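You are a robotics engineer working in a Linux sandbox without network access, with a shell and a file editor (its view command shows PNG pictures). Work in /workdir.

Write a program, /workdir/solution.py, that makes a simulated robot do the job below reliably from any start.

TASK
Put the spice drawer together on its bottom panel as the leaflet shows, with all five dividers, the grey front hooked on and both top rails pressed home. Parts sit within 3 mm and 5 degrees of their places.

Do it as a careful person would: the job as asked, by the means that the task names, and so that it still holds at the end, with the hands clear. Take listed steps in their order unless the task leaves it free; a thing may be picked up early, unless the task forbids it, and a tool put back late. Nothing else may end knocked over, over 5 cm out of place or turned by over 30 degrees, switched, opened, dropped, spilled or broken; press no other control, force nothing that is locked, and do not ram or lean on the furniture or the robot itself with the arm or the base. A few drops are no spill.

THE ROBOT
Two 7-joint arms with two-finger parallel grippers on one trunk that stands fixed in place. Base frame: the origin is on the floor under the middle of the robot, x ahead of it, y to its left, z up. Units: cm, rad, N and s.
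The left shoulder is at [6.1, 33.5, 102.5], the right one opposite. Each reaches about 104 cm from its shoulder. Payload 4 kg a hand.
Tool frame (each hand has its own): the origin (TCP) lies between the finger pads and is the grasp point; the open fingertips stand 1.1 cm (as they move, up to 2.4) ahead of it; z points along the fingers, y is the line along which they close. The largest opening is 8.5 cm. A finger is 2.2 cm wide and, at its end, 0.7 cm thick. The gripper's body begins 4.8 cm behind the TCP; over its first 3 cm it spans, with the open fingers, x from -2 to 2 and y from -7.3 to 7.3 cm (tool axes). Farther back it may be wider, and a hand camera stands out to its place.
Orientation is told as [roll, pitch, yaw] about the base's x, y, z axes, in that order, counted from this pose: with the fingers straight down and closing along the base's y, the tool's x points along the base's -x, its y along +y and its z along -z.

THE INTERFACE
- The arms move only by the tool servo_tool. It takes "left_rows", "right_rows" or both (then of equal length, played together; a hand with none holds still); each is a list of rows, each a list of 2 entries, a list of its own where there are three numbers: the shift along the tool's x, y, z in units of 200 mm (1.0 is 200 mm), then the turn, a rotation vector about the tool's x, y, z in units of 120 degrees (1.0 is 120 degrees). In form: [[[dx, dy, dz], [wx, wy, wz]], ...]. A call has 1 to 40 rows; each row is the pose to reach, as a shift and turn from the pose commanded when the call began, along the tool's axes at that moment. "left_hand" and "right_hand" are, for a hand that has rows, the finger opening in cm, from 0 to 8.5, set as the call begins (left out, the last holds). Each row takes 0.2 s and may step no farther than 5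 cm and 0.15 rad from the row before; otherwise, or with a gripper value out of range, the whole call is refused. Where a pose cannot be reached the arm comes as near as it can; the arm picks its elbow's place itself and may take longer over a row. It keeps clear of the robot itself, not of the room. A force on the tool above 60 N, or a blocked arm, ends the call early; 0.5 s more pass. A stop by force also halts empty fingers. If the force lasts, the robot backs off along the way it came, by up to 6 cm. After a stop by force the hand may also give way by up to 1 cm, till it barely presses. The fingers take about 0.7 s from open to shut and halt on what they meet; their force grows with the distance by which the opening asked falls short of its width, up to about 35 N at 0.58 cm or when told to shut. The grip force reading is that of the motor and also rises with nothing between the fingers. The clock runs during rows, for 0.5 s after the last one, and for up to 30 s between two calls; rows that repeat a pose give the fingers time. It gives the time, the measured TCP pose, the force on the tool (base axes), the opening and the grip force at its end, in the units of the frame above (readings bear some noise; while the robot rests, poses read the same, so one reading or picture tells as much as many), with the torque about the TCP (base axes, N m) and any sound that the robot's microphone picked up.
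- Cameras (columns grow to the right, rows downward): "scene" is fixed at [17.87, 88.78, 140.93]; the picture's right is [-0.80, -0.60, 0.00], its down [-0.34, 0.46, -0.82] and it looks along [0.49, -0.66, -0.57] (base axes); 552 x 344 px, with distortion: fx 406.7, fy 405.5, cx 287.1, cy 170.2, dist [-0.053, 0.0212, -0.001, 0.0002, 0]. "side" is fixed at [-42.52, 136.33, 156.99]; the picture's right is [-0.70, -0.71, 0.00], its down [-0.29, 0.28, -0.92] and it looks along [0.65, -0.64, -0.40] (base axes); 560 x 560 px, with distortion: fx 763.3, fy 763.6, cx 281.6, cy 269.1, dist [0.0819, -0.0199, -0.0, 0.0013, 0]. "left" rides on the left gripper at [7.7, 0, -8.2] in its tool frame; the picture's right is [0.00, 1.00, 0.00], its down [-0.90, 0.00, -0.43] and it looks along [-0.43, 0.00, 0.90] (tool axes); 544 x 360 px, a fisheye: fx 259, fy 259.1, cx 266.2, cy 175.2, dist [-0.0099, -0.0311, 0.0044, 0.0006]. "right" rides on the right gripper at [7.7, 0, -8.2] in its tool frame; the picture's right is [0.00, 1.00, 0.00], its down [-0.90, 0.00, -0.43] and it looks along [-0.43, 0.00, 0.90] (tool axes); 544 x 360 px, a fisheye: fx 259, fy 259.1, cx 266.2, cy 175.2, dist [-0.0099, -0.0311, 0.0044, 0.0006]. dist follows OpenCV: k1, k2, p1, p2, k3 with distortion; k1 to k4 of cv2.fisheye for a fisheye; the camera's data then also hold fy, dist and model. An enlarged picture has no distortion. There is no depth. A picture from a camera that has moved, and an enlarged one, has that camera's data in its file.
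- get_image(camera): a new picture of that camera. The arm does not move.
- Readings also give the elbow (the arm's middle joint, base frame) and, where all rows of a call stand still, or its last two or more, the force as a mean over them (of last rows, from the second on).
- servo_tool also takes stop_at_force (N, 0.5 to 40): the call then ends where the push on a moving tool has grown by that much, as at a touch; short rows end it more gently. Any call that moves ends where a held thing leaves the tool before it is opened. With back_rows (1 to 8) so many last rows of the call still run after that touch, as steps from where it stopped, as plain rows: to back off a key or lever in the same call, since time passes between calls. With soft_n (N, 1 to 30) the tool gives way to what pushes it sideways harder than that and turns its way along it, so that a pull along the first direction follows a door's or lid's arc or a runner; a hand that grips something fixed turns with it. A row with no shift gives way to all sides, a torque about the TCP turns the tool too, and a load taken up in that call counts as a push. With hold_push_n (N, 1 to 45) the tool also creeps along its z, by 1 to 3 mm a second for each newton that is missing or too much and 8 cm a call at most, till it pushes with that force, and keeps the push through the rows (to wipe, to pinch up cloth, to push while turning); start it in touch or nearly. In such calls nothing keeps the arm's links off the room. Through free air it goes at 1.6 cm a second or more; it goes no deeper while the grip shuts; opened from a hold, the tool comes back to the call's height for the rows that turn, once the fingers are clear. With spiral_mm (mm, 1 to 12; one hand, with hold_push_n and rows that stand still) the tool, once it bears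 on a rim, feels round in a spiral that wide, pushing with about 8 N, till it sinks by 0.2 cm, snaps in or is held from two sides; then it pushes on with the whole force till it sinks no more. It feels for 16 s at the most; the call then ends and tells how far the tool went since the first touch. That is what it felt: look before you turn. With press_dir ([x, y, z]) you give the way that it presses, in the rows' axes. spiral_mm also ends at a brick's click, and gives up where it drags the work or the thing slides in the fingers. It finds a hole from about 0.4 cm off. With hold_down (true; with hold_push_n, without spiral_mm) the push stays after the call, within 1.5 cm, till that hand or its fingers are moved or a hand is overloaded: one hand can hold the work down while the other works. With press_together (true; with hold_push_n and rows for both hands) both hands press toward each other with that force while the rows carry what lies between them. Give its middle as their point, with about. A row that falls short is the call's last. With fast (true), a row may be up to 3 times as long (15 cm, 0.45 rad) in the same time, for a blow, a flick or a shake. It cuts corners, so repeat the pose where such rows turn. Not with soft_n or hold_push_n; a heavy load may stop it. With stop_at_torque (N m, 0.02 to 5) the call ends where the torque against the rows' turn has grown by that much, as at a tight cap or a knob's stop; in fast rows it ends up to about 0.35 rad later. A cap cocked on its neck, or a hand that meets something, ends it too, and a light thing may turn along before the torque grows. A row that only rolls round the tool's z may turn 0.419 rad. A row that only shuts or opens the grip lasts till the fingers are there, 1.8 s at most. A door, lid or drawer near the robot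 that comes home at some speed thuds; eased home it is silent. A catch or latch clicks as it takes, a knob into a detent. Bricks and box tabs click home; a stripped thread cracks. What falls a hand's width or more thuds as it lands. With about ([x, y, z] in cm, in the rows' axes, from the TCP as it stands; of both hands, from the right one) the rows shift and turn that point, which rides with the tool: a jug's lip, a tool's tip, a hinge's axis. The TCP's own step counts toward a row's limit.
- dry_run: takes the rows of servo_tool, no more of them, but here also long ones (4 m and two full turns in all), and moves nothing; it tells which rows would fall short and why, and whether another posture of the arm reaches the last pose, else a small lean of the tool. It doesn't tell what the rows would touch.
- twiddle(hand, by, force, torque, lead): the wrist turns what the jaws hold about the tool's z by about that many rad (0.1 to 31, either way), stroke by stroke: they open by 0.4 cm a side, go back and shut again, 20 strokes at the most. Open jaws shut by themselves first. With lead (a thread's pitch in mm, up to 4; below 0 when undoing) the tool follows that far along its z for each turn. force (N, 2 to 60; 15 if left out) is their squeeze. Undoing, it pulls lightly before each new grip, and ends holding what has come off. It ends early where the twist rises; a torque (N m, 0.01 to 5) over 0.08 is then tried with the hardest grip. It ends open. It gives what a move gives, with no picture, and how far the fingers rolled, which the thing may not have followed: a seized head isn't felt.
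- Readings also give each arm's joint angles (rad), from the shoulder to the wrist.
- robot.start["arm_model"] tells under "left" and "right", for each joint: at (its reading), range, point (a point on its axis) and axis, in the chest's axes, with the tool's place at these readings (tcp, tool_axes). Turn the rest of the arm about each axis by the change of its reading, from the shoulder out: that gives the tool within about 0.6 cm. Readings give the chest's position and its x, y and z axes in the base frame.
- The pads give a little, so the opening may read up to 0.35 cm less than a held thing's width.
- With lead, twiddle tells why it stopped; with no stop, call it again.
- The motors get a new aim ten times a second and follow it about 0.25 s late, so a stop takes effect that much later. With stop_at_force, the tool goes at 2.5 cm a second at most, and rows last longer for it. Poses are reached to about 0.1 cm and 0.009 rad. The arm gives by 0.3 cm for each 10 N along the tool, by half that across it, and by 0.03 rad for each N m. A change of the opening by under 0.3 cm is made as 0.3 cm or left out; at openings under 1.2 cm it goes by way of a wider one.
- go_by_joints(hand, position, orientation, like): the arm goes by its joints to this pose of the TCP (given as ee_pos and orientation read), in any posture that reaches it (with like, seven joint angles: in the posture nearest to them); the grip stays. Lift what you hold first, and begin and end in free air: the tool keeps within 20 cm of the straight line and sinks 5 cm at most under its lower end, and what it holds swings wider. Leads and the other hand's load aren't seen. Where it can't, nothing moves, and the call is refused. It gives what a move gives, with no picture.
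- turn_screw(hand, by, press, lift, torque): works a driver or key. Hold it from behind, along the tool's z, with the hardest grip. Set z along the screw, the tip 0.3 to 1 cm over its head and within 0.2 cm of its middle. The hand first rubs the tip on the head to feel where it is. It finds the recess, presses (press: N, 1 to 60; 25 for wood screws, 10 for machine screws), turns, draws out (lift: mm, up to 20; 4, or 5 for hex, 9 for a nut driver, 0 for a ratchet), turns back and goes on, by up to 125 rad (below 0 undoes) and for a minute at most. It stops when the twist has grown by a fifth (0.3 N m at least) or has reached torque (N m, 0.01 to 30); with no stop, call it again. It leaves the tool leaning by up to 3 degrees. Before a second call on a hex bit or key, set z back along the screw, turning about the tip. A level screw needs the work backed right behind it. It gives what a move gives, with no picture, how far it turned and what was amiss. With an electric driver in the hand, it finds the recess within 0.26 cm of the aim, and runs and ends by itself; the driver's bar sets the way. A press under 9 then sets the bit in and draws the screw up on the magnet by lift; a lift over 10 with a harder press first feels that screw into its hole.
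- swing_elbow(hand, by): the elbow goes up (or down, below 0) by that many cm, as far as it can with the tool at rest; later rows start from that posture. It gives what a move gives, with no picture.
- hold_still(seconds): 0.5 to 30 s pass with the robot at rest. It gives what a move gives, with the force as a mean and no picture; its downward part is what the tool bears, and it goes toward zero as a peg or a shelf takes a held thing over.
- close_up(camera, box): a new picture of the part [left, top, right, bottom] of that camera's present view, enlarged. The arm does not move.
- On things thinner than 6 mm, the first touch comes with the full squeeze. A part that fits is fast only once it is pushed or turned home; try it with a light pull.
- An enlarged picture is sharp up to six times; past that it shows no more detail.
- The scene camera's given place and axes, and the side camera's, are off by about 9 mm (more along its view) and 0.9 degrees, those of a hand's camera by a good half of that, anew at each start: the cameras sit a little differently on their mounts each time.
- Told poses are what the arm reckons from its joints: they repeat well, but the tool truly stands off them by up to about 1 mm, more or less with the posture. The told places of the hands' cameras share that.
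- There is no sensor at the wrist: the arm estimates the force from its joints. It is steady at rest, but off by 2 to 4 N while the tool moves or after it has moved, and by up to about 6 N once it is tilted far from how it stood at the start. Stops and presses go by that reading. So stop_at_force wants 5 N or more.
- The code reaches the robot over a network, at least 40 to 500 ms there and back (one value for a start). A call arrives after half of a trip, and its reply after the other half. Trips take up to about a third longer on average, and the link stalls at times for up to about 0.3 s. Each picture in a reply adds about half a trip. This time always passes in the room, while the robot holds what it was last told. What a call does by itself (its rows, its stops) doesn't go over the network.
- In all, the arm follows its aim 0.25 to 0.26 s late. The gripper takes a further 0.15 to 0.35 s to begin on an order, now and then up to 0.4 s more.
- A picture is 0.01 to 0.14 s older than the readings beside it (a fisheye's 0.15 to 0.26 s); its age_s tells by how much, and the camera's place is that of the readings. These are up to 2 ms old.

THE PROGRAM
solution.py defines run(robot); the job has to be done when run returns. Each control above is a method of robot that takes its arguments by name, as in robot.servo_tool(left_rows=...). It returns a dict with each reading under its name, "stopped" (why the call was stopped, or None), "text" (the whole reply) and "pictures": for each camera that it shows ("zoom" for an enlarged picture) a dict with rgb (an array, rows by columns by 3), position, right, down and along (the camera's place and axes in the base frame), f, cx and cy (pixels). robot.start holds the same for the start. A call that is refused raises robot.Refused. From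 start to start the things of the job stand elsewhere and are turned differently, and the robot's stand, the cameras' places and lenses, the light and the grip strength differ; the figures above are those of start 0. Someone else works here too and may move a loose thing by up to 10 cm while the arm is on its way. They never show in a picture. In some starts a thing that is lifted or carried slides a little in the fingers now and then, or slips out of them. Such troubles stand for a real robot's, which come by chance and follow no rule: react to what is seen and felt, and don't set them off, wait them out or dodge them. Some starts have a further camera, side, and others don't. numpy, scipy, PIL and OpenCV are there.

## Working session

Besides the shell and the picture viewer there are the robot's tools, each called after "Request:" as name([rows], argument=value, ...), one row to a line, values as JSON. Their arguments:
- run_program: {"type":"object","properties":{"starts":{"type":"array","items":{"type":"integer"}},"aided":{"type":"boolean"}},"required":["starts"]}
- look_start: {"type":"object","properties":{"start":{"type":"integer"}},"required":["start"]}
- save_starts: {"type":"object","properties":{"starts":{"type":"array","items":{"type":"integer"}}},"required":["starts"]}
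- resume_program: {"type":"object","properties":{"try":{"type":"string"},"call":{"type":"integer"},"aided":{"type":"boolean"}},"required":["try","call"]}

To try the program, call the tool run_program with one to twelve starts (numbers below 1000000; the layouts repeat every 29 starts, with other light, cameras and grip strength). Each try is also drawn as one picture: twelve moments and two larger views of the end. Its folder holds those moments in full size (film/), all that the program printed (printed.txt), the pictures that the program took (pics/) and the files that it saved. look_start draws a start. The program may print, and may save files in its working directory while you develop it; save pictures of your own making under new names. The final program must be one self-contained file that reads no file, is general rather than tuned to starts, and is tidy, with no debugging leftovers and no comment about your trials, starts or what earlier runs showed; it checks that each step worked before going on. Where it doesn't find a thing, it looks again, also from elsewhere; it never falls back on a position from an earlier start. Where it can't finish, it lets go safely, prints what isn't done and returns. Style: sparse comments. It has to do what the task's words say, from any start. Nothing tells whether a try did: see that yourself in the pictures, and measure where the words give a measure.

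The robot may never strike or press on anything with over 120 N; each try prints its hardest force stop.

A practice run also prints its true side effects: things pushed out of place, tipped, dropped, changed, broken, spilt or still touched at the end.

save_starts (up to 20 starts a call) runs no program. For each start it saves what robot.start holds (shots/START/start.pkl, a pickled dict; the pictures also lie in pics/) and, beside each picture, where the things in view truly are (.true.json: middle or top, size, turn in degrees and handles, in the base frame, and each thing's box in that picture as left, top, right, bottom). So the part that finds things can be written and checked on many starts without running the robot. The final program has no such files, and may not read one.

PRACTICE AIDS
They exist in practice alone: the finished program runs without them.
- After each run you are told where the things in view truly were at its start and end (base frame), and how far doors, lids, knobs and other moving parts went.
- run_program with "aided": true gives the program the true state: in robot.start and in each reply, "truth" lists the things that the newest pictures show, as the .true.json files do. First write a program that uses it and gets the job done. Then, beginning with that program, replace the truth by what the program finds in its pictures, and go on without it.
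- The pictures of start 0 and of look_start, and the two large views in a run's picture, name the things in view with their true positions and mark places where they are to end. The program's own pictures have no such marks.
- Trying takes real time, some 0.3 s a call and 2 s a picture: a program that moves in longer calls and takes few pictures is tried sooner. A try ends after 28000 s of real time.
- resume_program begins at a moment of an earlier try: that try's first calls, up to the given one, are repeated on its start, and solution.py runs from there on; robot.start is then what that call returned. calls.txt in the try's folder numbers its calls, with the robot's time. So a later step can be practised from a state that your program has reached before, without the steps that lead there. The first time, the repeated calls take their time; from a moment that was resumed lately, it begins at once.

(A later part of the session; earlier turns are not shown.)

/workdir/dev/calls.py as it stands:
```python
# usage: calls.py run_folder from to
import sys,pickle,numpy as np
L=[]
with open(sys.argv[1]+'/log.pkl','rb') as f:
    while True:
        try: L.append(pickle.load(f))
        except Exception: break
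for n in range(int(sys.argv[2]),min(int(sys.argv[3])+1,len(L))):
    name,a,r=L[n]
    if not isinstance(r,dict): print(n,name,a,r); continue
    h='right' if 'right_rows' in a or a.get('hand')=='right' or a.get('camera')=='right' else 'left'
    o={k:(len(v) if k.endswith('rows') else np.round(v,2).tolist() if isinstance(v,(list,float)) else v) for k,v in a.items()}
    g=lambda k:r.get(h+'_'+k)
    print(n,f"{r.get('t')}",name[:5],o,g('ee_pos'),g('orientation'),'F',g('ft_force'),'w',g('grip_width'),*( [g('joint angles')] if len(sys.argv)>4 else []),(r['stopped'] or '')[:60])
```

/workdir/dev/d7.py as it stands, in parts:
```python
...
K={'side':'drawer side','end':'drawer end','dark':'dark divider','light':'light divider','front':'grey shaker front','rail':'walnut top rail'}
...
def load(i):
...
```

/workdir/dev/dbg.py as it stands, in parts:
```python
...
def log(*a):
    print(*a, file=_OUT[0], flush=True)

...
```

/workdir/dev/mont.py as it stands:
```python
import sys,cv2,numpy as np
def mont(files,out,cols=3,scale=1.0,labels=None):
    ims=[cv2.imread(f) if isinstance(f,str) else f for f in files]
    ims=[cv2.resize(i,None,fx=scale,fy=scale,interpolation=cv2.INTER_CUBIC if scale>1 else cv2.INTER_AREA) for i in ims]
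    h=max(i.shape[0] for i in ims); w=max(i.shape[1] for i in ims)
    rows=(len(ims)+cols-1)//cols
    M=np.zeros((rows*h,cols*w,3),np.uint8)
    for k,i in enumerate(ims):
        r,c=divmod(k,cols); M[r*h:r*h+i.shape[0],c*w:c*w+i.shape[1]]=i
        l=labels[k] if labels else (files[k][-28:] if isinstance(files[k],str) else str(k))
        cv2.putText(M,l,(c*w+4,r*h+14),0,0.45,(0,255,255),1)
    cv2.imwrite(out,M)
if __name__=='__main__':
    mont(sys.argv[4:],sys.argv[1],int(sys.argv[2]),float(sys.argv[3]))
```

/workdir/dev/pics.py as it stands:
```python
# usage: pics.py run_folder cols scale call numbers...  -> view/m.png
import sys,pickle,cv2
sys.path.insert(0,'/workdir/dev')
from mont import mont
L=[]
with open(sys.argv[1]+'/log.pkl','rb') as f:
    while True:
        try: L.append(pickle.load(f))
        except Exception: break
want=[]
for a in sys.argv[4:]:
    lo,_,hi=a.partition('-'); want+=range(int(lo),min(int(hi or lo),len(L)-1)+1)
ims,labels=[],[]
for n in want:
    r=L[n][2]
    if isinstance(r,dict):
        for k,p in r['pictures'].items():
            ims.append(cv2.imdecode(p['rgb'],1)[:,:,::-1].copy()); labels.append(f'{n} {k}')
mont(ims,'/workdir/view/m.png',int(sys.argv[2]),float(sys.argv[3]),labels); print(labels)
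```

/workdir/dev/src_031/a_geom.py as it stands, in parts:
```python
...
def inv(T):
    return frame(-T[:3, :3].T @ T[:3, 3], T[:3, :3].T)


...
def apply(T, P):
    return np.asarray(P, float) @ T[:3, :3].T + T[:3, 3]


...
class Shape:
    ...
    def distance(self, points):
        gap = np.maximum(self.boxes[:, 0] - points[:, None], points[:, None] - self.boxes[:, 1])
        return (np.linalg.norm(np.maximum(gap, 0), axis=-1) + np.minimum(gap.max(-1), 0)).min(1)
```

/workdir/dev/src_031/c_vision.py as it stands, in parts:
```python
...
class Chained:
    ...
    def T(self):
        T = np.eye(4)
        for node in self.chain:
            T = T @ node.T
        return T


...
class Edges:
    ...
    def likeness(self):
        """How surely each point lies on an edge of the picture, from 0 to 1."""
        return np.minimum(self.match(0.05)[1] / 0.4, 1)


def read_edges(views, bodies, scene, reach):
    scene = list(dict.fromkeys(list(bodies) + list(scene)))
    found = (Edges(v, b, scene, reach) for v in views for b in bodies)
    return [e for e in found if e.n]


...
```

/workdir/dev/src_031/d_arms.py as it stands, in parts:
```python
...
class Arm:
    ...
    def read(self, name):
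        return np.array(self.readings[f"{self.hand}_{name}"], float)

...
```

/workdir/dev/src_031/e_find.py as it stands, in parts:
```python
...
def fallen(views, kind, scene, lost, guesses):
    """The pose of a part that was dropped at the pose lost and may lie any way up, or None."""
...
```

```bash
cd /workdir; python3 dev/calls.py runs/032_start165 384 395 | cut -c1-330; python3 dev/pics.py runs/032_start165 2 1.2 387 391 395 397
```

```text
384 787.8 servo {'right_rows': 23} [48.8, -45.86, 104.76] [0.007, 0.0, 3.135] F [0.2, -2.0, -1.6] w 2.0 
385 788.9 servo {'right_rows': 1} [49.0, -46.02, 105.03] [0.004, -0.003, -3.138] F [2.6, -1.7, -2.8] w 2.0 
386 793.0 servo {'left_rows': 9, 'left_hand': 3.6} [56.99, 53.12, 92.58] [-0.039, 0.703, 3.117] F [1.1, -1.5, -0.7] w 3.64 
387 None get_i {'camera': 'left'} None None F None w None 
388 795.1 servo {'left_rows': 2, 'left_hand': 3.6} [57.38, 53.2, 86.96] [0.004, 0.702, -3.129] F [0.3, -0.7, -0.2] w 3.64 
389 797.4 servo {'left_rows': 7, 'stop_at_force': 8} [57.36, 53.18, 83.44] [0.005, 0.702, -3.129] F [1.8, -2.0, 1.0] w 3.64 
390 799.9 servo {'left_rows': 5, 'left_hand': 0.0} [57.35, 53.2, 83.45] [0.004, 0.702, -3.129] F [2.0, -2.0, 1.0] w 0.0 
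391 None get_i {'camera': 'left'} None None F None w None 
392 801.9 servo {'left_rows': 2} [57.41, 53.14, 83.45] [0.004, 0.702, -3.129] F [0.6, -0.4, 1.4] w 0.0 
393 803.2 servo {'left_rows': 2} [57.47, 53.13, 86.91] [0.005, 0.702, -3.129] F [2.2, -2.5, -1.2] w 0.0 
394 806.2 servo {'left_rows': 9, 'left_hand': 8.5} [49.0, 53.1, 99.97] [0.004, 0.501, -3.136] F [2.3, -1.7, -0.1] w 8.51 
395 None get_i {'camera': 'left'} None None F None w None 
['387 left', '391 left', '395 left', '397 left']
```

View /workdir/view/m.png

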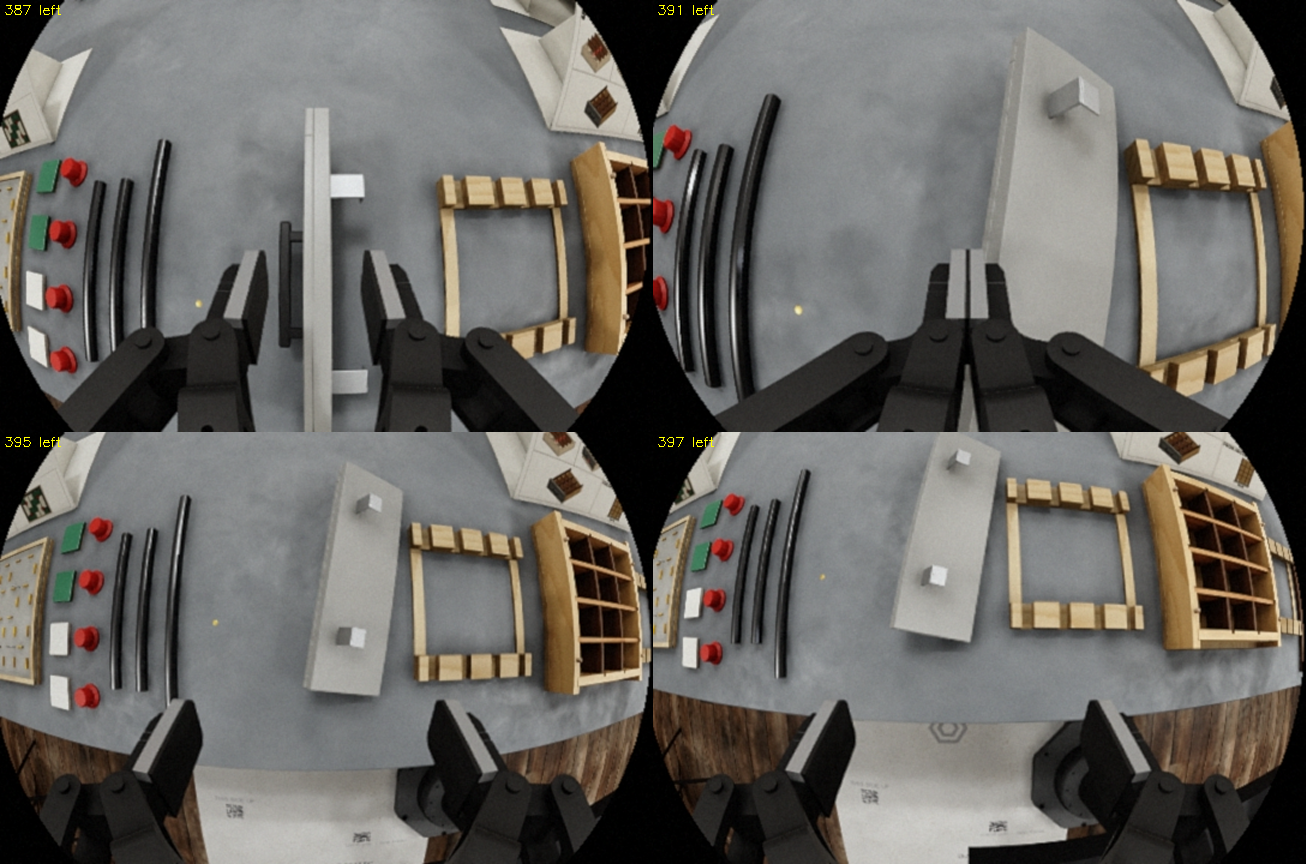

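```bash
cd /workdir; grep -E "DROP|seek|pick_up|hand_over|RAISED|!!|close_on|check" runs/032_start163/trace.txt | tail -42 | cut -c1-330
```

```text
  [202-205] close_on(left, dark@[67.91 -3.31 74.8 ]/179.0, [0.7 0.  5. ] z[-0.52  0.   -0.85], (0.200,0.200,0.030,0.005,0.003,0.020), 0.750) -> None off [-0.3  0.4 -0.4  0.5  3.  -1.7] F [ 1.7 -1.2  0.2] M [ 0.12  0.03 -0.05] w 0.6
  [231-233] check(left, dark@[65.73 21.29 75.26]/-175.0, [ 0.  -3.6  1.2]/180.0, False) -> True [ 0.4 -0.2  0.   0.   0.  -1.8] true dark[65.7, 21.3, 77.7]/-85/t0/z[75.2, 80.2] panel[65.3, 24.9, 75.2]/-85/t0/z[74.0, 76.4]
  [239-242] close_on(left, dark@[68.07  4.11 74.8 ]/179.1, [0.7 0.  5. ] z[-0.52  0.   -0.85], (0.200,0.200,0.030,0.005,0.003,0.020), 0.750) -> None off [-0.   0.4 -0.7  4.6  1.6 -1.3] F [ 1.9 -0.9 -1.3] M [ 0.06 -0.04 -0.29] w 0.6
  [268-270] check(left, dark@[65.1  28.47 75.25]/-174.8, [-0.   3.6  1.2]/180.0, False) -> True [ 0.4 -0.6  0.   0.   0.  -0.2] true dark[65.1, 28.4, 77.7]/-85/t0/z[75.2, 80.2] panel[65.3, 24.9, 75.2]/-85/t0/z[74.0, 76.4]
  [277-280] close_on(left, light@[67.81 -6.99 74.8 ]/179.0, [0.7 0.  5. ] z[-0.52  0.   -0.85], (0.200,0.200,0.030,0.005,0.003,0.020), 0.750) -> None off [ 0.3  0.5 -0.9  4.5  3.2 -2.1] F [ 0.6 -1.6 -1.7] M [ 0.01 -0.32 -0.03] w 0.6
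  [307-309] check(left, light@[70.77 25.41 75.19]/95.0, [5.4 0.  1.2]/90.0, False) -> True [-0.3 -0.1  0.   0.   0.  -0.7] true light[70.8, 25.3, 77.7]/-175/t0/z[75.2, 80.2] panel[65.4, 24.9, 75.2]/-85/t0/z[74.0, 76.4]
  [314-317] close_on(left, light@[68.    0.42 74.8 ]/179.1, [0.7 0.  5. ] z[-0.52  0.   -0.85], (0.200,0.200,0.030,0.005,0.003,0.020), 0.750) -> None off [-0.8  0.5 -0.3 -0.4  1.9 -4.5] F [ 3.8 -0.7 -0.8] M [-0.08  0.35 -0.35] w 0.6
  DROP light at [64.07 12.31 84.52]/137.4 row 9/20
  [324-333] seek(light@[62.35 17.52 84.54]/119.3) -> None [64.  13.5 80.8] x[-0.69  0.73  0.  ] up[-0. -0.  1.] true light[68.1, 7.8, 77.3]/-91/t0/z[74.8, 79.8] light[63.9, 13.4, 83.3]/-137/t0/z[80.8, 85.8] light[70.8, 25.3, 77.7]/-175/t0/z[75.2, 80.2]
  [337-340] close_on(left, light@[63.95 13.52 80.85]/133.5, [0.7 0.  5. ] z[-0.52  0.   -0.85], (0.150,0.150,0.150,0.020,0.010,0.010), 0) -> None off [-0.1  0.4  0.2  7.8  1.8  0.9] F [ 2.9 -1.2  0.9] M [ 0.02  0.34 -0.13] w 0.6
  [333-341] pick_up(light@[63.98 13.53 80.83]/133.5, [20]) -> (left,[0.7 0.  5. ] z[-0.52  0.   -0.85]) 
  [362-364] check(left, light@[65.42 24.97 75.25]/95.1, [0.  0.  1.2]/90.0, False) -> True [-0.3 -0.2  0.   0.   0.  -1. ] true light[65.4, 24.9, 77.7]/-175/t0/z[75.2, 80.2] panel[65.4, 24.9, 75.2]/-85/t0/z[74.0, 76.4]
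  [370-373] close_on(left, light@[68.11  7.83 74.8 ]/179.2, [0.7 0.  5. ] z[-0.52  0.   -0.85], (0.200,0.200,0.030,0.005,0.003,0.020), 0.750) -> None off [-0.3  0.5 -0.   0.4 -4.8 -4.3] F [ 2.2  0.  -0.9] M [-0.13 -0.12 -0.25] w 0.6
  DROP light at [59.98 24.53 84.52]/95.1 row 16/20
  [380-388] seek(light@[59.99 24.5  85.81]/95.3) -> None [59.8 23.8 80.2] x[-0.09  1.    0.01] up[0.98 0.09 0.19] true light[60.0, 24.4, 77.7]/-175/t0/z[75.2, 80.2] light[65.4, 24.9, 77.7]/-175/t0/z[75.2, 80.2] light[70.8, 25.3, 77.7]/-175/t0/z[75.2, 80.2]
  [392-395] close_on(left, light@[59.89 23.78 80.34]/95.0, [-6.4  1.2  2.5] z[ 0. -1.  0.], (0.150,0.150,0.150,0.020,0.010,0.010), 0) RAISED Trouble: the fingers did not close on the light
  [389-395] approach(left, light@[59.84 23.76 80.17]/95.1, [-6.4  1.2  2.5] z[ 0. -1.  0.], 6.600) RAISED Trouble: the fingers did not close on the light
  [388-398] pick_up(light@[59.84 23.76 80.17]/95.1, [10]) RAISED Trouble: the fingers did not close on the light
  [399-407] seek(light@[59.89 23.78 80.34]/95.0) -> None [72.9 26.2 80.2] x[-0.13  0.99 -0.  ] up[-0.98 -0.13 -0.16] true light[62.0, 24.6, 77.7]/-173/t0/z[75.2, 80.2] light[67.3, 25.3, 77.7]/-173/t0/z[75.2, 80.2] light[72.7, 26.0, 77.7]/-173/t0/z[75.2, 80.2]
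  [412-413] close_on(left, light@[72.89 26.06 80.44]/97.4, [-6.4  0.   2.5] z[ 0.  1. -0.], (0.150,0.150,0.150,0.020,0.010,0.010), 0) RAISED Trouble: the fingers met something on their way to the light
  [408-413] approach(left, light@[72.94 26.17 80.21]/97.4, [-6.4  0.   2.5] z[ 0.  1. -0.], 6.600) RAISED Trouble: the fingers met something on their way to the light
  [407-416] pick_up(light@[72.94 26.17 80.21]/97.4, [10]) RAISED Trouble: the fingers met something on their way to the light
  [417-428] seek(light@[72.89 26.06 80.44]/97.4) -> None [67.7 25.4 80. ] x[-0.13  0.99  0.  ] up[ 0.98  0.13 -0.18] true light[62.0, 24.6, 77.7]/-173/t0/z[75.2, 80.2] light[67.3, 25.3, 77.7]/-173/t0/z[75.2, 80.2] light[72.7, 26.0, 77.7]/-173/t0/z[75.2, 80.2]
  [432-435] close_on(left, light@[67.33 25.75 79.56]/97.6, [-5.8  0.8  2.5] z[-0.3  -0.96  0.  ], (0.150,0.150,0.150,0.020,0.010,0.010), 0) RAISED Trouble: the fingers did not close on the light
  [429-435] approach(left, light@[67.69 25.41 80.01]/97.6, [-5.8  0.8  2.5] z[-0.3  -0.96  0.  ], 6.600) RAISED Trouble: the fingers did not close on the light
  [428-438] pick_up(light@[67.69 25.41 80.01]/97.6, [10]) RAISED Trouble: the fingers did not close on the light
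  [439-447] seek(light@[67.33 25.75 79.56]/97.6) -> None [72.5 26.1 79.8] x[-0.13  0.99 -0.  ] up[0.96 0.13 0.26] true light[61.9, 24.6, 77.7]/-173/t0/z[75.2, 80.2] light[67.2, 25.3, 77.7]/-173/t0/z[75.2, 80.2] light[72.6, 25.9, 77.7]/-173/t0/z[75.2, 80.2]
  [453-456] close_on(left, light@[72.4  25.93 80.1 ]/97.5, [-6.4  1.2  2.5] z[ 0. -1.  0.], (0.150,0.150,0.150,0.020,0.010,0.010), 0) RAISED Trouble: the fingers did not close on the light
  [450-456] approach(left, light@[72.46 26.1  79.8 ]/97.6, [-6.4  1.2  2.5] z[ 0. -1.  0.], 6.000) RAISED Trouble: the fingers did not close on the light
  [447-459] pick_up(light@[72.46 26.1  79.8 ]/97.6, [10]) RAISED Trouble: the fingers did not close on the light
  [460-468] seek(light@[72.4  25.93 80.1 ]/97.5) -> None [69.6 25.4 80. ] x[-0.18  0.98  0.  ] up[ 0.97  0.18 -0.14] true light[63.9, 24.3, 77.7]/-170/t0/z[75.2, 80.2] light[69.2, 25.3, 77.7]/-170/t0/z[75.2, 80.2] light[74.6, 26.2, 77.7]/-170/t0/z[75.2, 80.2]
  [474-477] close_on(left, light@[69.42 25.47 79.61]/100.4, [6.4 1.8 2.5] z[ 0. -1.  0.], (0.150,0.150,0.150,0.020,0.010,0.010), 0) RAISED Trouble: the fingers did not close on the light
  [469-477] approach(left, light@[69.59 25.45 80.  ]/100.5, [6.4 1.8 2.5] z[ 0. -1.  0.], 6.000) RAISED Trouble: the fingers did not close on the light
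  [468-480] pick_up(light@[69.59 25.45 80.  ]/100.5, [10]) RAISED Trouble: the fingers did not close on the light
  [481-489] seek(light@[69.42 25.47 79.61]/100.4) -> None [64.3 24.5 80. ] x[-0.18  0.98  0.  ] up[ 0.97  0.18 -0.15] true light[63.9, 24.3, 77.7]/-170/t0/z[75.2, 80.2] light[69.2, 25.3, 77.7]/-170/t0/z[75.2, 80.2] light[74.5, 26.2, 77.7]/-170/t0/z[75.2, 80.2]
  [493-494] close_on(left, light@[64.07 24.34 79.62]/100.4, [ 6.4 -0.   2.5] z[ 0. -1.  0.], (0.150,0.150,0.150,0.020,0.010,0.010), 0) RAISED Trouble: the fingers met something on their way to the light
  [490-494] approach(left, light@[64.27 24.48 79.95]/100.5, [ 6.4 -0.   2.5] z[ 0. -1.  0.], 5.500) RAISED Trouble: the fingers met something on their way to the light
  [489-497] pick_up(light@[64.27 24.48 79.95]/100.5, [10]) RAISED Trouble: the fingers met something on their way to the light
  [498-506] seek(light@[64.07 24.34 79.62]/100.4) -> None [74.1 26.3 80.2] x[-0.18  0.98  0.  ] up[-0.96 -0.18 -0.19] true light[63.9, 24.3, 77.7]/-170/t0/z[75.2, 80.2] light[69.1, 25.3, 77.7]/-170/t0/z[75.2, 80.2] light[74.5, 26.2, 77.7]/-170/t0/z[75.2, 80.2]
  [511-512] close_on(left, light@[74.33 26.4  79.66]/100.5, [ 0.  -0.6  2.5] z[ 0.  1. -0.], (0.150,0.150,0.150,0.020,0.010,0.010), 0) RAISED Trouble: the fingers met something on their way to the light
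  [507-512] approach(left, light@[74.09 26.33 80.17]/100.6, [ 0.  -0.6  2.5] z[ 0.  1. -0.], 5.500) RAISED Trouble: the fingers met something on their way to the light
  [506-515] pick_up(light@[74.09 26.33 80.17]/100.6, [10]) RAISED Trouble: the fingers met something on their way to the light
```

```bash
cd /workdir; grep -E "DROP|seek|pick_up|hand_over|RAISED|!!" runs/032_start167/trace.txt | tail -22 | cut -c1-330; python3 - <<'EOF'
import pickle
def read_log(path):
    out = []
    with open(path, 'rb') as f:
        while True:
            try: out.append(pickle.load(f))
            except (EOFError, pickle.UnpicklingError): return out
L = read_log('runs/032_start165/log.pkl')
print([t for t in L[395][2]['truth'] if 'front' in t['name']])
EOF
```

```text
  [158-166] pick_up(end@[60.14 40.76 76.72]/-8.5, [9]) -> (left,[ 0.  -0.2  2.8] z[ 0.  1. -0.]) 
[166 t=286] hand_over(left, [9]) ...
  [166-182] hand_over(left, [9]) -> (right,[ 6.4  -0.   -0.06]/-180.0) 
[182 t=316] hand_over(right, [9]) ...
  [182-200] hand_over(right, [9]) -> (left,[-0.7  0.   5.6] z[ 0.52  0.   -0.85]) 
  DROP dark at [65.81 -9.47 84.48]/177.0 row 2/14
  [270-280] seek(dark@[63.97 -0.58 84.5 ]/177.7) -> None [65.2 -3.7 76.4] x[-1.    0.05  0.01] up[0.05 1.   0.03] true dark[61.0, 21.4, 77.7]/-91/t0/z[75.2, 80.2] dark[65.3, -1.3, 76.5]/90/t90/z[76.2, 76.8]
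  [280-280] pick_up(dark@[65.22 -3.71 76.41]/176.9, [10]) RAISED Trouble: no grasp on the dark was free
  [281-289] seek(dark@[65.22 -3.71 76.41]/176.9) -> None [65.2 -3.7 76.6] x[-1.    0.05  0.01] up[ 0.05  1.   -0.03] true dark[61.0, 21.4, 77.7]/-91/t0/z[75.2, 80.2] dark[65.3, -1.3, 76.5]/90/t90/z[76.2, 76.8]
  [289-289] pick_up(dark@[65.19 -3.7  76.56]/176.9, [10]) RAISED Trouble: no grasp on the dark was free
  [290-298] seek(dark@[65.19 -3.7  76.56]/176.9) -> None [65.2 -3.7 76.5] x[-1.    0.05  0.  ] up[ 0.05  1.   -0.02] true dark[61.0, 21.4, 77.7]/-91/t0/z[75.2, 80.2] dark[65.3, -1.3, 76.5]/90/t90/z[76.2, 76.8]
  [298-298] pick_up(dark@[65.19 -3.71 76.52]/176.9, [10]) RAISED Trouble: no grasp on the dark was free
  [299-307] seek(dark@[65.19 -3.71 76.52]/176.9) -> None [65.2 -3.7 76.5] x[-1.    0.05  0.  ] up[ 0.05  1.   -0.01] true dark[61.0, 21.4, 77.7]/-91/t0/z[75.2, 80.2] dark[65.3, -1.3, 76.5]/90/t90/z[76.2, 76.8]
  [307-307] pick_up(dark@[65.2  -3.69 76.5 ]/176.9, [10]) RAISED Trouble: no grasp on the dark was free
  [308-316] seek(dark@[65.2  -3.69 76.5 ]/176.9) -> None [65.2 -3.7 76.5] x[-1.    0.05  0.  ] up[ 0.05  1.   -0.02] true dark[61.0, 21.4, 77.7]/-91/t0/z[75.2, 80.2] dark[65.3, -1.3, 76.5]/90/t90/z[76.2, 76.8]
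  [316-316] pick_up(dark@[65.19 -3.67 76.52]/176.9, [10]) RAISED Trouble: no grasp on the dark was free
  [318-327] seek(dark@[65.19 -3.67 76.52]/176.9) -> None [65.2 -3.7 76.5] x[-1.    0.05  0.  ] up[ 0.05  1.   -0.02] true dark[61.0, 21.4, 77.7]/-91/t0/z[75.2, 80.2] dark[65.3, -1.3, 76.5]/90/t90/z[76.2, 76.8]
  [327-327] pick_up(dark@[65.2  -3.69 76.52]/176.9, [10]) RAISED Trouble: no grasp on the dark was free
  [328-336] seek(dark@[65.2  -3.69 76.52]/176.9) -> None [65.2 -3.7 76.5] x[-1.    0.05  0.01] up[ 0.05  1.   -0.02] true dark[61.0, 21.4, 77.7]/-91/t0/z[75.2, 80.2] dark[65.3, -1.3, 76.5]/90/t90/z[76.2, 76.8]
  [336-336] pick_up(dark@[65.2  -3.71 76.51]/177.0, [10]) RAISED Trouble: no grasp on the dark was free
  [337-345] seek(dark@[65.2  -3.71 76.51]/177.0) -> None [65.2 -3.7 76.5] x[-1.    0.05  0.  ] up[ 0.05  1.   -0.02] true dark[61.0, 21.4, 77.7]/-91/t0/z[75.2, 80.2] dark[65.3, -1.3, 76.5]/90/t90/z[76.2, 76.8]
  [345-345] pick_up(dark@[65.2  -3.69 76.52]/176.9, [10]) RAISED Trouble: no grasp on the dark was free
[{'name': 'grey shaker front', 'centre': [60.8, 48.0, 77.1], 'size': [6.5, 25.7, 8.8], 'yaw': -99.0, 'tilt': 61, 'foot_top_z': [72.1, 82.1]}]
```

```bash
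cd /workdir; cat dev/replay.py; echo ------; cat dev/xp.py; echo ------; cat dev/d7.py; ls dev
```

```text
# usage: replay.py run_folder [upto] ; replays the log offline with the present sources
import glob,sys
for f in sorted(glob.glob(__import__('os').environ.get('SRC','/workdir/src')+'/[a-z]_*.py'))+['/workdir/dev/dbg.py']: exec(compile(open(f).read(),f,'exec'))
sys.path.insert(0,'/workdir/dev')
from mont import mont
def overlay(view,bodies,scene=(),up=1,width=0.05):
    im=cv2.resize(view.rgb[:,:,::-1].astype(np.uint8),None,fx=up,fy=up,interpolation=cv2.INTER_CUBIC)
    for e in read_edges([view],bodies,scene,0.25):
        m,w=e.match(width)
        for uv,n,ww in zip(e.uv,e.normal,w):
            t=np.array([n[1],-n[0]])*2.0/up
            a=((uv-t+0.5)*up-0.5)*16; b=((uv+t+0.5)*up-0.5)*16
            cv2.line(im,tuple(map(int,a)),tuple(map(int,b)),(0,255,0) if ww>0.2 else (0,0,255),1,cv2.LINE_AA,4)
    return im
VIEWS={}
_look=Arm.look
def look(self,*a,**k):
    v=_look(self,*a,**k); VIEWS[self.robot.n]=v
    for n in sorted(VIEWS)[:-12]: del VIEWS[n]
    return v
Arm.look=look
def replay(folder,upto=10**9,quiet=False):
    if quiet: _OUT[0]=open('/dev/null','w')
    R=Recorder(None,folder+'/log.pkl',upto,record=False)
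    job=Job(R)
    try: job.assemble()
    except (EndOfLog,Trouble) as e: print('ended:',repr(e))
    _OUT[0]=sys.stdout
    return job
if __name__=='__main__' and len(sys.argv)>1 and sys.argv[0].endswith('replay.py'):
    job=replay(sys.argv[1],*[int(a) for a in sys.argv[2:3]])
------

class Live(BaseException):
    pass

def resumed(robot, folder, n):
    """Replays the log with the present sources up to call n, and gives the job as it stands then."""
    _OUT[0] = open('/dev/null', 'w')
    R = Recorder(None, f'/workdir/runs/{folder}/log.pkl', n, record=False)
    job = Job(R)
    try: job.assemble()
    except EndOfLog as e: print('replay:', e)
    R.robot, R.n, R.past, R.Refused = robot, n, [], robot.Refused
    R.file = open('log.pkl', 'wb')
    _OUT[0] = sys.stdout
    return job, R

def save(name, view):
    cv2.imwrite(name + '.png', view.rgb[:, :, ::-1].astype(np.uint8))
------
import glob,pickle,sys,time
for f in sorted(glob.glob('/workdir/src/[a-z]_*.py')): exec(compile(open(f).read(),f,'exec'))
np.set_printoptions(precision=2,suppress=True,linewidth=200)
D=sorted(glob.glob('/workdir/dev/falls/*.pkl'))
OLD=sorted(glob.glob('/workdir/runs/024_*/drop*.pkl'),key=lambda f:(int(f.split('start')[1].split('/')[0]),f))
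K={'side':'drawer side','end':'drawer end','dark':'dark divider','light':'light divider','front':'grey shaker front','rail':'walnut top rail'}
FOUND=pickle.load(open('/tmp/found.pkl','rb'))
def load(i):
    d=pickle.load(open(D[i] if i<100 else OLD[i-100],'rb'))
    views=[View(p,[Node(T)],[Body(Shape([],list(b)),[Node(S)]) for b,S in scr]) for p,T,scr in d['views']]
    scene=[Body(SHAPES[k],[Node(T)],k) for k,T in d['scene']]
    if i>=100:
        if i%2 and FOUND.get(i-101) is not None: scene.append(Body(SHAPES[d['kind']],[Node(FOUND[i-101])],d['kind']))
        d['lost']=d['at']; d['guesses']=[d['home']]+[raised(scene[0].T@q,h) for q in SEATS[d['kind']] for h in (0,ENTRY[d['kind']])]
        d['found']=FOUND.get(i-100); d['seats']=SEATS[d['kind']]; d['centre']=scene[0].T[:2,3]
        r=pickle.load(open(OLD[i-100].rsplit('/',1)[0]+'/log.pkl','rb'))[2]
        d['start']={**r,'pictures':{k:{**p,'rgb':cv2.imdecode(p['rgb'],1)} for k,p in r['pictures'].items()}}
    base=Node(on_bench(scene[0].T),(0.5, 0.5, 0.05, 0.001, 0.001, 0.03)); B=scene[0].T; drawer=scene[:d['placed']+1]
    for b in drawer: b.chain=[base,Node(inv(B)@b.T)]
    for v in views: v.chain[0].loosen((0.12, 0.12, 0.12, 0.004, 0.004, 0.004))
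    fit(views,drawer,scene,widths=(0.4, 0.2, 0.1, 0.05, 0.035)); d['sup']=support(views,drawer,scene)
    for n in [base]+[v.chain[0] for v in views]:
        n.T=n.T if d['sup']>0.72 else n.prior; n.loosen((0,)*6)
    return d,views,scene
ALL=list(range(len(D)))+[100+i for i in range(24) if i!=19]
if sys.argv[0].endswith('d7.py'):
  for i in ALL[int(sys.argv[1])::2] if len(sys.argv)==2 else map(int,sys.argv[2:]):
    d,views,scene=load(i); t0=time.time()
    T=fallen(views,d['kind'],scene,d['lost'],d['guesses'])
    s=f"{i} {(D[i][19:] if i<100 else '')} {d['kind']} {time.time()-t0:.0f}s base {d['sup']:.2f}"
    if T is not None:
        c=apply(T,(0,0,HEIGHT[d['kind']]/2+0.4*(d['kind']=='side'))); t=min([t for t in d['truth'] if t['name']==K[d['kind']]],key=lambda t:np.linalg.norm(t['centre']-c))
        s+=f" err {c-t['centre']} tilt {math.degrees(math.acos(min(1,T[2,2]))):.0f}/{t['tilt']} sup {support(views,[Body(SHAPES[d['kind']],[Node(T)])],scene):.2f}"
    print(s,flush=True)
aid.py
base.py
build.sh
calls.py
cfg.py
d1.py
d10.py
d11.py
d2.py
d3.py
d4.py
d5.py
d6.py
d7.py
d8.py
d9.py
data.py
dbg.py
drop.py
entries.py
ex1.py
falls
geo.pkl
geomfit.py
mont.py
offers
pics.py
replay.py
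search.pkl
slips.py
src_016
src_017
src_021
src_023
src_024
src_028
src_031
sub.py
summ.py
t1.py
t10.py
t11.py
t12.py
t13.py
t14.py
t15.py
t16.py
t17.py
t18.py
t19.py
t2.py
t20.py
t21.py
t22.py
t23.py
t24.py
t25.py
t26.py
t27.py
t3.py
t4.py
t5.py
t6.py
t7.py
t8.py
t9.py
tools.py
tr.sh
wip_fallen.py
x1.py
x2.py
x3.py
x4.py
x5.py
x6.py
x7.py
x8.py
xp.py
```

```bash
cd /workdir; python3 dev/pics.py runs/032_start163 2 1.2 382 384 386 388
```

```text
['382 left', '384 left', '386 left', '388 left']
```

View /workdir/view/m.png

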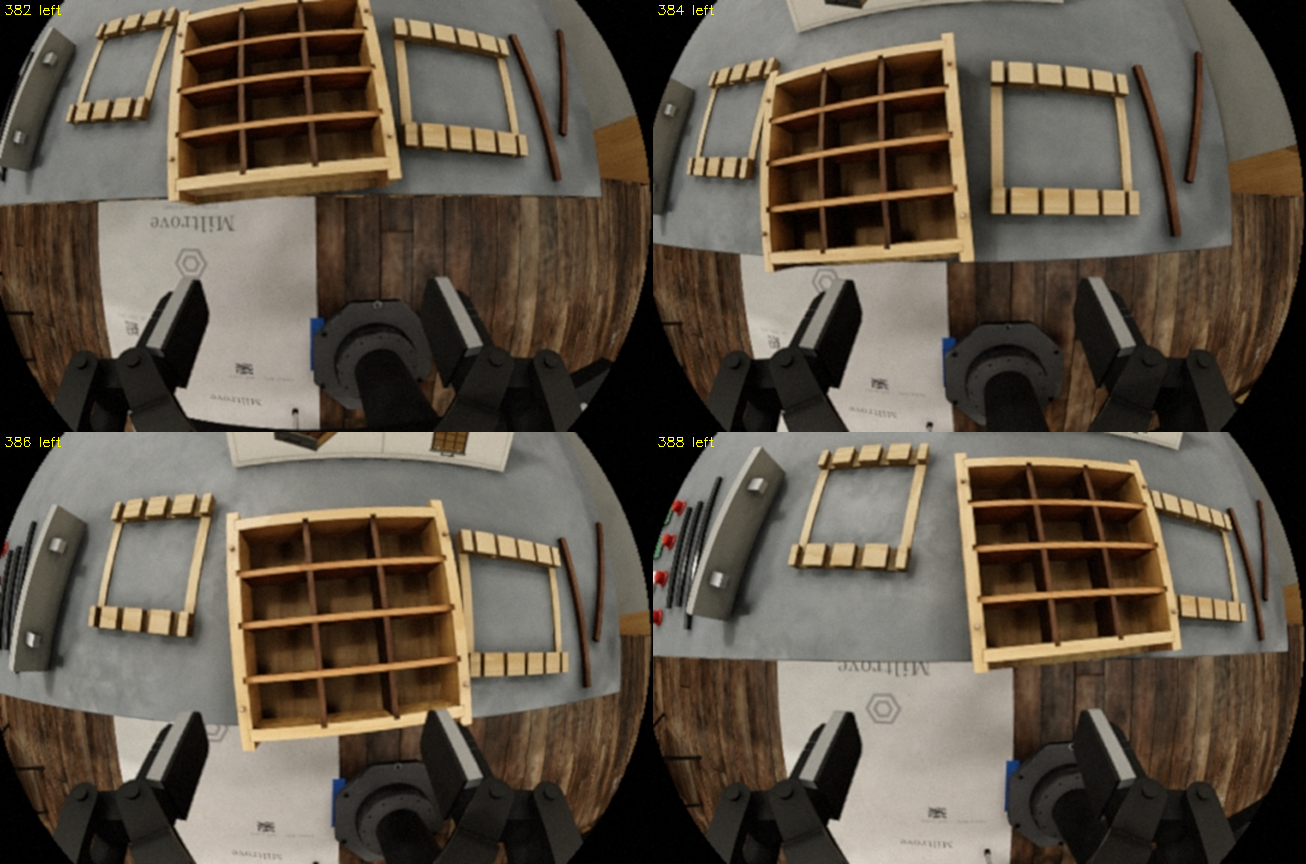

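```bash
cd /workdir; cat dev/d4.py | head -40; ls dev/falls | wc -l; ls /tmp/found.pkl; cat dev/d9.py | head -30
```

```text
import sys
a=sys.argv[1:]; sys.argv=['x']
exec(open('/workdir/dev/d2.py').read())
for i in map(int,a):
    d,views,scene=load(i); kind=d['kind']
    print(i,kind,[ (t['centre'],t['yaw'],t['tilt']) for t in d['truth'] if t['name']==K[d['kind']]], d['at'][:3,0])
    shape, t = SHAPES[kind], THICK[kind] / 2
    plain = Shape([span(around(0, shape.hi[0]), (-t, t), (0, HEIGHT[kind]))], step=1.2)
    ov=[Overhead(v,BENCH+4) for v in views]
    L=loose_edges(ov,scene,d["at"][:3,3])
    for l in L[:24]:
        s,T=boards_along(ov,plain,l,d['at'][:3,0])
        print('  ',l[0].round(1),l[1].round(1),round(s,2),apply(T,(0,0,2.5)).round(1),round(math.degrees(math.acos(T[2,2]))),buried(kind,T,scene))
26
/tmp/found.pkl
import sys; a=sys.argv[1:]; sys.argv=['x']
exec(open('/workdir/dev/d7.py').read())
for i in map(int,a) if a else ALL:
    d,views,scene=load(i); kind=d['kind']; t0=time.time()
    if d['found'] is None: continue
    class R: start=d['start']
    rd=dict(R.start); arms=[Arm(R,h,rd) for h in HANDS]; arms[0].other,arms[1].other=arms[::-1]
    part=Body(SHAPES[kind],[Node(d['found'])],kind)
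    obstacles=scene+[Body(COMBS,[Node(T)]) for T in d['racks']]+[Body(LEAFLET,[Node(flat(*d['centre'],BENCH))])]
    g=next(free_grasps(arms,part,obstacles),None)
    s=f"{i} {kind} {part.T[:3,3].round(0)} x {part.T[:3,0].round(1)} up {part.T[:3,2].round(1)}: "
    if g: s+=f"{g[0].hand} p{g[1][:3,3].round(1)} z{g[1][:3,2].round(1)} o{g[2]:.1f}"
    else:
        g=next(shoves(arms,part,obstacles,d['centre'][0]+BRINK),None)
        s+=f"SHOVE {g[0].hand} at {g[1][:3,3]} z{g[1][:3,2]} by {g[2]}" if g else 'STUCK'
    print(s,f'{time.time()-t0:.0f}s',flush=True)
```

```bash
cd /workdir; grep -ln "falls/" dev/*.py; cat dev/d5.py dev/d6.py | head -90; ls dev/falls
```

```text
dev/d7.py
dev/t26.py
import sys
a=sys.argv[1:]; sys.argv=['x']
exec(open('/workdir/dev/d2.py').read())
d,views,scene=load(int(a[0]))
ov=[Overhead(v,BENCH+4) for v in views]
ims=[]
for v,o in zip(views,ov):
    print(o.eye,len(o.ends))
    im,seen,m=from_above(v,v.rgb,BENCH+4,0.1,30); im=(im*(0.4+0.6*seen[...,None]))[:,:,::-1].astype(np.uint8).copy()
    for p,q in o.ends:
        cv2.line(im,tuple(((p-o.corner)[:2]*10).round().astype(int)),tuple(((q-o.corner)[:2]*10).round().astype(int)),(0,255,0),1)
    ims.append(im)
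cv2.imwrite('/workdir/view/m.png',np.vstack([np.hstack(ims[:2]),np.hstack(ims[2:])]))
for b in scene: print(b.kind,b.T[:3,3],yaw_of(b.T))
# offline: plans picks and handovers for the drop samples
import sys,time
a=sys.argv[1:]; sys.argv=['x']
exec(open('/workdir/dev/d2.py').read())
exec(open('/workdir/dev/dbg.py').read().split('class EndOfLog')[0])
for i in [int(x) for x in a] or [i for i in range(24) if i not in (17,19,20)]:
    d,views,scene=load(i); kind=d['kind']; t0=time.time()
    class R: start=_unpack(pickle.load(open(D[i].rsplit('/',1)[0]+'/log.pkl','rb'))[2])
    rd=dict(R.start); arms=[Arm(R,h,rd) for h in HANDS]; arms[0].other,arms[1].other=arms[::-1]
    part=Body(SHAPES[kind],[Node(FOUND[i])],kind); home=Body(SHAPES[kind],[Node(d['home'])],kind)
    finals=sorted((m for seat in SEATS[kind] for m in itertools.islice(easy_moves(arms,home,scene[0].T@seat),10)),key=lambda m:m.cost)
    obstacles=scene+[Body(COMBS,[Node(T)]) for T in d['racks']]
    options=[(cost+strain(arm,T[None],8)[0]/3+3*(1+T[2,2]),arm,G) for arm in arms for cost,G in any_grasps(kind) for T in [part.T@G] if T[2,2]<-0.3]
    def desc(arm,G): return f"{arm.hand[0]} p{G[:3,3].round(1)} z{G[:3,2].round(1)}"
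    s=f"{i} {kind} {part.T[:3,3].round(0)} up {part.T[:3,2].round(1)}: "; held=None
    for arm,G in in_turn(kind,[o for o in options if o[0]<math.inf],finals):
        o=(part.T@G)[2,2]<-0.3 and opening_for(arm,part,G,obstacles)
        if o: held=(arm,G); s+=desc(arm,G)+f" o{o:.1f} ({time.time()-t0:.0f}s)"; break
    for _ in range(4*bool(held)):
        if any(m.grasp is held[1] for m in finals): s+=' DONE'; break
        giver,H=held; taker=giver.other
        options=[(c,taker,G) for c,G in any_grasps(kind) if c<2.5 and abs(G[0,3]-H[0,3])>5]
        for arm,G in in_turn(kind,options,finals):
            P=meeting_pose(giver,H,G,kind) if arm is taker and hands_clear(kind,H,G) else None
            if P is not None: held=(arm,G); s+=f"\n        -> {desc(arm,G)} at y{P[1,3]:.0f} x{P[:3,0].round(1)} up{P[:3,2].round(1)}"; break
        else: s+=' STUCK'; break
    print(s,f'{time.time()-t0:.0f}s',flush=True)
026_start140_192.pkl
026_start140_65.pkl
026_start141_268.pkl
026_start142_177.pkl
026_start143_63.pkl
027_start142_166.pkl
027_start142_225.pkl
027_start142_320.pkl
027_start142_368.pkl
027_start143_361.pkl
027_start143_76.pkl
027_start144_197.pkl
027_start144_220.pkl
027_start144_266.pkl
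027_start145_100.pkl
027_start146_140.pkl
027_start146_202.pkl
027_start146_324.pkl
027_start147_221.pkl
027_start147_288.pkl
027_start147_399.pkl
027_start148_102.pkl
027_start149_115.pkl
027_start149_170.pkl
027_start149_444.pkl
027_start149_54.pkl
```

```bash
cd /workdir; cat dev/t26.py; cat dev/tr.sh; free -m
```

```text
# dumps the arguments of fallen() from a run, replayed with that run's own program
import sys; folder=sys.argv[1].rstrip('/'); sys.argv=['x']
exec(compile(open(folder+'/solution.py').read(),'sol','exec'))
_OUT[0]=open('/dev/null','w'); print=lambda *a,**k:None
R=Recorder(None,folder+'/log.pkl',record=False); job=Job(R)
_fallen=fallen; N=[0]; last=[None]
def fallen(views,kind,scene,lost,guesses):
    T=_fallen(views,kind,scene,lost,guesses)
    key=(kind,len(job.placed),len(DROP['had']))
    if key!=last[0]:
        last[0]=key
        pickle.dump(dict(views=[(v.picture,v.T,[(b.shape.boxes,b.T) for b in v.screens]) for v in views],kind=kind,scene=[(b.kind,b.T) for b in scene],lost=lost,guesses=guesses,
          truth=R.truth,found=T,racks=[b.T for b in job.racks],placed=len(job.placed),start={**R.start,'pictures':{h:R.start['pictures'][h] for h in HANDS}},seats=job.free_seats(kind),centre=job.centre),open(f"/workdir/dev/falls/{folder.split('/')[-1]}_{R.n}.pkl",'wb'))
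    return T
try: job.assemble()
except (EndOfLog,Trouble) as e: pass
#!/bin/bash
# usage: tr.sh run from to  : trace lines whose first call number lies in the range
python3 - "$@" <<'P'
import sys,re
f=sys.argv[1]; lo,hi=int(sys.argv[2]),int(sys.argv[3]); n=0; last=None
for l in open(f'/workdir/runs/{f}/trace.txt'):
    m=re.search(r'\[(\d+)(?:-(\d+))?|call (\d+)',l[:20])
    if m: n=int(m.group(2) or m.group(1) or m.group(3))
    if lo<=n<=hi and l!=last: print(re.sub(r' +',' ',l.rstrip())[:int(sys.argv[4]) if len(sys.argv)>4 else 210])
    last=l
P
               total        used        free      shared  buff/cache   available
Mem:            3984         392        3433          13         417        3592
Swap:              0           0           0
```

```bash
cd /workdir; ls runs/032_start163; (ls -d runs/032_start163 runs/032_start15[6-9] runs/032_start16[012467] runs/032_start165 | OMP_NUM_THREADS=1 xargs -P 2 -n 1 python3 dev/t26.py) > /tmp/t26.log 2>&1; ls dev/falls | grep 032; cat /tmp/t26.log
```

```text
calls.txt
film
film.png
log.pkl
pics
printed.txt
solution.py
trace.txt
032_start156_146.pkl
032_start156_231.pkl
032_start156_534.pkl
032_start156_60.pkl
032_start157_62.pkl
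032_start158_219.pkl
032_start158_349.pkl
032_start159_184.pkl
032_start159_349.pkl
032_start160_129.pkl
032_start161_164.pkl
032_start161_348.pkl
032_start162_457.pkl
032_start163_333.pkl
032_start163_388.pkl
032_start164_323.pkl
032_start164_407.pkl
032_start165_348.pkl
032_start166_188.pkl
032_start166_375.pkl
032_start166_61.pkl
032_start167_158.pkl
032_start167_280.pkl
```

```bash
cd /workdir; cat > dev/d12.py <<'EOF'
# scores of all hypotheses in fallen()
import sys; a=sys.argv[1:]; sys.argv=['x']
exec(open('/workdir/dev/d7.py').read())
for name in a:
    i=[k for k,f in enumerate(D) if name in f][0] if '_' in name else int(name)
    d,views,scene=load(i); kind=d['kind']
    print(name,kind,'base',d['sup'],[(t['centre'],t['tilt']) for t in d['truth'] if t['name']==K[kind]])
    _support=support
    def support(v,b,s):
        r=_support(v,b,s); E=read_edges(v,b,s,0.25)
        if not E: return r
        like=np.concatenate([e.likeness() for e in E]); ax=np.concatenate([e.body.shape.along[e.index].argmax(1) for e in E])
        P=np.concatenate([apply(e.body.T,e.local) for e in E])
        own=np.min([o.shape.distance(apply(inv(o.T),P)) for o in s],0)>0.25
        print('  ',apply(b[0].T,(0,0,2.5)).round(1),b[0].T[:3,2].round(2),f'sup {r:.2f} n {len(like)} score {len(like)*(r-0.72):.0f}',[(int((ax==k).sum()),round(float(like[ax==k].mean()),2)) for k in range(3) if (ax==k).any()],'own',own.sum(),like[own].mean().round(2))
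        return r
    fallen(views,kind,scene,d['lost'],d['guesses']); support=_support
EOF
python3 dev/d12.py 163_388 2>&1 | cut -c1-200
```

```text
163_388 light base 0.8858393852380837 [([60.0, 24.4, 77.7], 0), ([65.4, 24.9, 77.7], 0), ([70.8, 25.3, 77.7], 0)]
   [68.3  8.  77.2] [ 0.03 -0.03  1.  ] sup 0.27 n 515 score -230 [(360, 0.35), (28, 0.19), (127, 0.28)] own 515 0.33
   [60.1 24.5 77.7] [-0. -0.  1.] sup 0.77 n 279 score 14 [(255, 1.0), (8, 0.55), (16, 0.75)] own 208 1.0
   [60.2 24.7 82.7] [0.05 0.01 1.  ] sup 0.46 n 461 score -122 [(353, 0.6), (23, 0.33), (85, 0.42)] own 454 0.55
   [62.9 24.8 80.4] [0.98 0.09 0.2 ] sup 0.80 n 380 score 32 [(289, 0.81), (3, 1.0), (88, 0.65)] own 319 0.8
   [63.  24.8 80.3] [-0.98 -0.09 -0.16] sup 0.58 n 395 score -56 [(290, 0.81), (12, 0.36), (93, 0.56)] own 338 0.73
   [62.9 24.8 80.4] [0.98 0.09 0.19] sup 0.81 n 381 score 35 [(289, 0.81), (4, 1.0), (88, 0.63)] own 319 0.8
   [62.9 24.8 80.4] [-0.98 -0.09 -0.16] sup 0.59 n 405 score -53 [(290, 0.81), (12, 0.4), (103, 0.53)] own 338 0.73
   [62.9 24.8 80.4] [0.97 0.09 0.21] sup 0.81 n 380 score 33 [(289, 0.81), (3, 1.0), (88, 0.66)] own 319 0.8
   [63.  24.8 80.3] [-0.99 -0.09 -0.15] sup 0.57 n 386 score -59 [(290, 0.8), (12, 0.29), (84, 0.65)] own 338 0.74
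   [62.3 24.  80.6] [0.97 0.09 0.21] sup 0.80 n 434 score 35 [(286, 0.83), (16, 0.96), (132, 0.43)] own 395 0.7
   [62.3 24.  80.5] [-0.97 -0.09 -0.22] sup 0.70 n 419 score -10 [(279, 0.82), (12, 0.67), (128, 0.52)] own 391 0.71
   [62.3 24.  80.8] [0.97 0.09 0.22] sup 0.81 n 404 score 35 [(256, 0.78), (12, 1.0), (136, 0.47)] own 383 0.67
   [62.3 24.1 80.9] [-0.95 -0.08 -0.29] sup 0.68 n 443 score -17 [(289, 0.7), (18, 0.76), (136, 0.47)] own 427 0.63
   [62.3 24.3 80.5] [0.98 0.09 0.2 ] sup 0.80 n 424 score 34 [(287, 0.82), (14, 0.97), (123, 0.42)] own 380 0.71
   [62.3 24.  80.5] [-0.97 -0.09 -0.21] sup 0.72 n 430 score -2 [(288, 0.83), (14, 0.7), (128, 0.51)] own 399 0.72
   [62.6 24.  80.8] [0.98 0.13 0.13] sup 0.54 n 449 score -79 [(285, 0.63), (20, 0.47), (144, 0.52)] own 431 0.58
   [62.6 23.9 80.8] [-0.98 -0.13 -0.16] sup 0.59 n 441 score -56 [(286, 0.64), (14, 0.56), (141, 0.58)] own 421 0.6
   [62.6 24.  80.9] [0.99 0.13 0.1 ] sup 0.55 n 460 score -79 [(296, 0.63), (20, 0.48), (144, 0.54)] own 439 0.58
   [62.6 23.9 80.9] [-0.97 -0.13 -0.18] sup 0.56 n 441 score -69 [(286, 0.62), (14, 0.5), (141, 0.59)] own 421 0.59
   [62.7 24.2 80.4] [0.96 0.13 0.23] sup 0.63 n 411 score -37 [(273, 0.64), (14, 0.7), (124, 0.48)] own 350 0.59
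   [62.8 24.1 80.2] [-0.98 -0.14 -0.17] sup 0.53 n 404 score -75 [(281, 0.63), (14, 0.47), (109, 0.48)] own 375 0.57
   [62.6 25.7 80.5] [0.99 0.04 0.15] sup 0.53 n 449 score -84 [(286, 0.63), (20, 0.48), (143, 0.44)] own 428 0.54
   [62.8 25.5 80. ] [-0.99 -0.07 -0.13] sup 0.54 n 410 score -73 [(258, 0.63), (8, 0.44), (144, 0.58)] own 332 0.57
   [62.5 25.7 80.6] [0.99 0.04 0.11] sup 0.55 n 450 score -78 [(286, 0.62), (20, 0.51), (144, 0.47)] own 432 0.55
   [62.6 25.7 80.5] [-0.99 -0.04 -0.12] sup 0.59 n 440 score -55 [(282, 0.62), (14, 0.59), (144, 0.56)] own 412 0.58
   [62.8 25.4 79.9] [0.98 0.06 0.21] sup 0.69 n 417 score -13 [(266, 0.66), (12, 0.82), (139, 0.49)] own 309 0.58
   [62.6 25.5 79.9] [-1.   -0.05 -0.04] sup 0.48 n 418 score -100 [(303, 0.57), (9, 0.36), (106, 0.55)] own 313 0.5
   [68.  26.2 80.3] [0.99 0.05 0.09] sup 0.71 n 391 score -5 [(245, 0.62), (8, 0.89), (138, 0.5)] own 275 0.57
   [68.1 25.9 80.2] [-1.   -0.08 -0.02] sup 0.51 n 368 score -76 [(218, 0.67), (10, 0.3), (140, 0.63)] own 252 0.61
   [68.  25.2 79.7] [-0.85 -0.11 -0.51] sup 0.71 n 270 score -3 [(152, 0.73), (20, 0.72), (98, 0.64)] own 213 0.64
   [68.1 25.  79.3] [0.95 0.08 0.32] sup 0.73 n 214 score 3 [(131, 0.75), (4, 0.86), (79, 0.58)] own 161 0.63
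   [73.2 24.6 80.2] [-0.65 -0.09 -0.75] sup 0.67 n 405 score -21 [(224, 0.63), (37, 0.78), (144, 0.53)] own 373 0.6
   [73.4 24.7 79.7] [0.63 0.08 0.77] sup 0.55 n 347 score -60 [(228, 0.63), (6, 0.43), (113, 0.55)] own 316 0.56
   [74.1 26.1 78.9] [0.98 0.01 0.18] sup 0.50 n 110 score -25 [(50, 0.61), (3, 0.19), (57, 0.5)] own 60 0.36
   [74.1 25.9 78.8] [-0.98 -0.01 -0.19] sup 0.61 n 91 score -10 [(40, 0.73), (7, 0.5), (44, 0.55)] own 27 0.54
```

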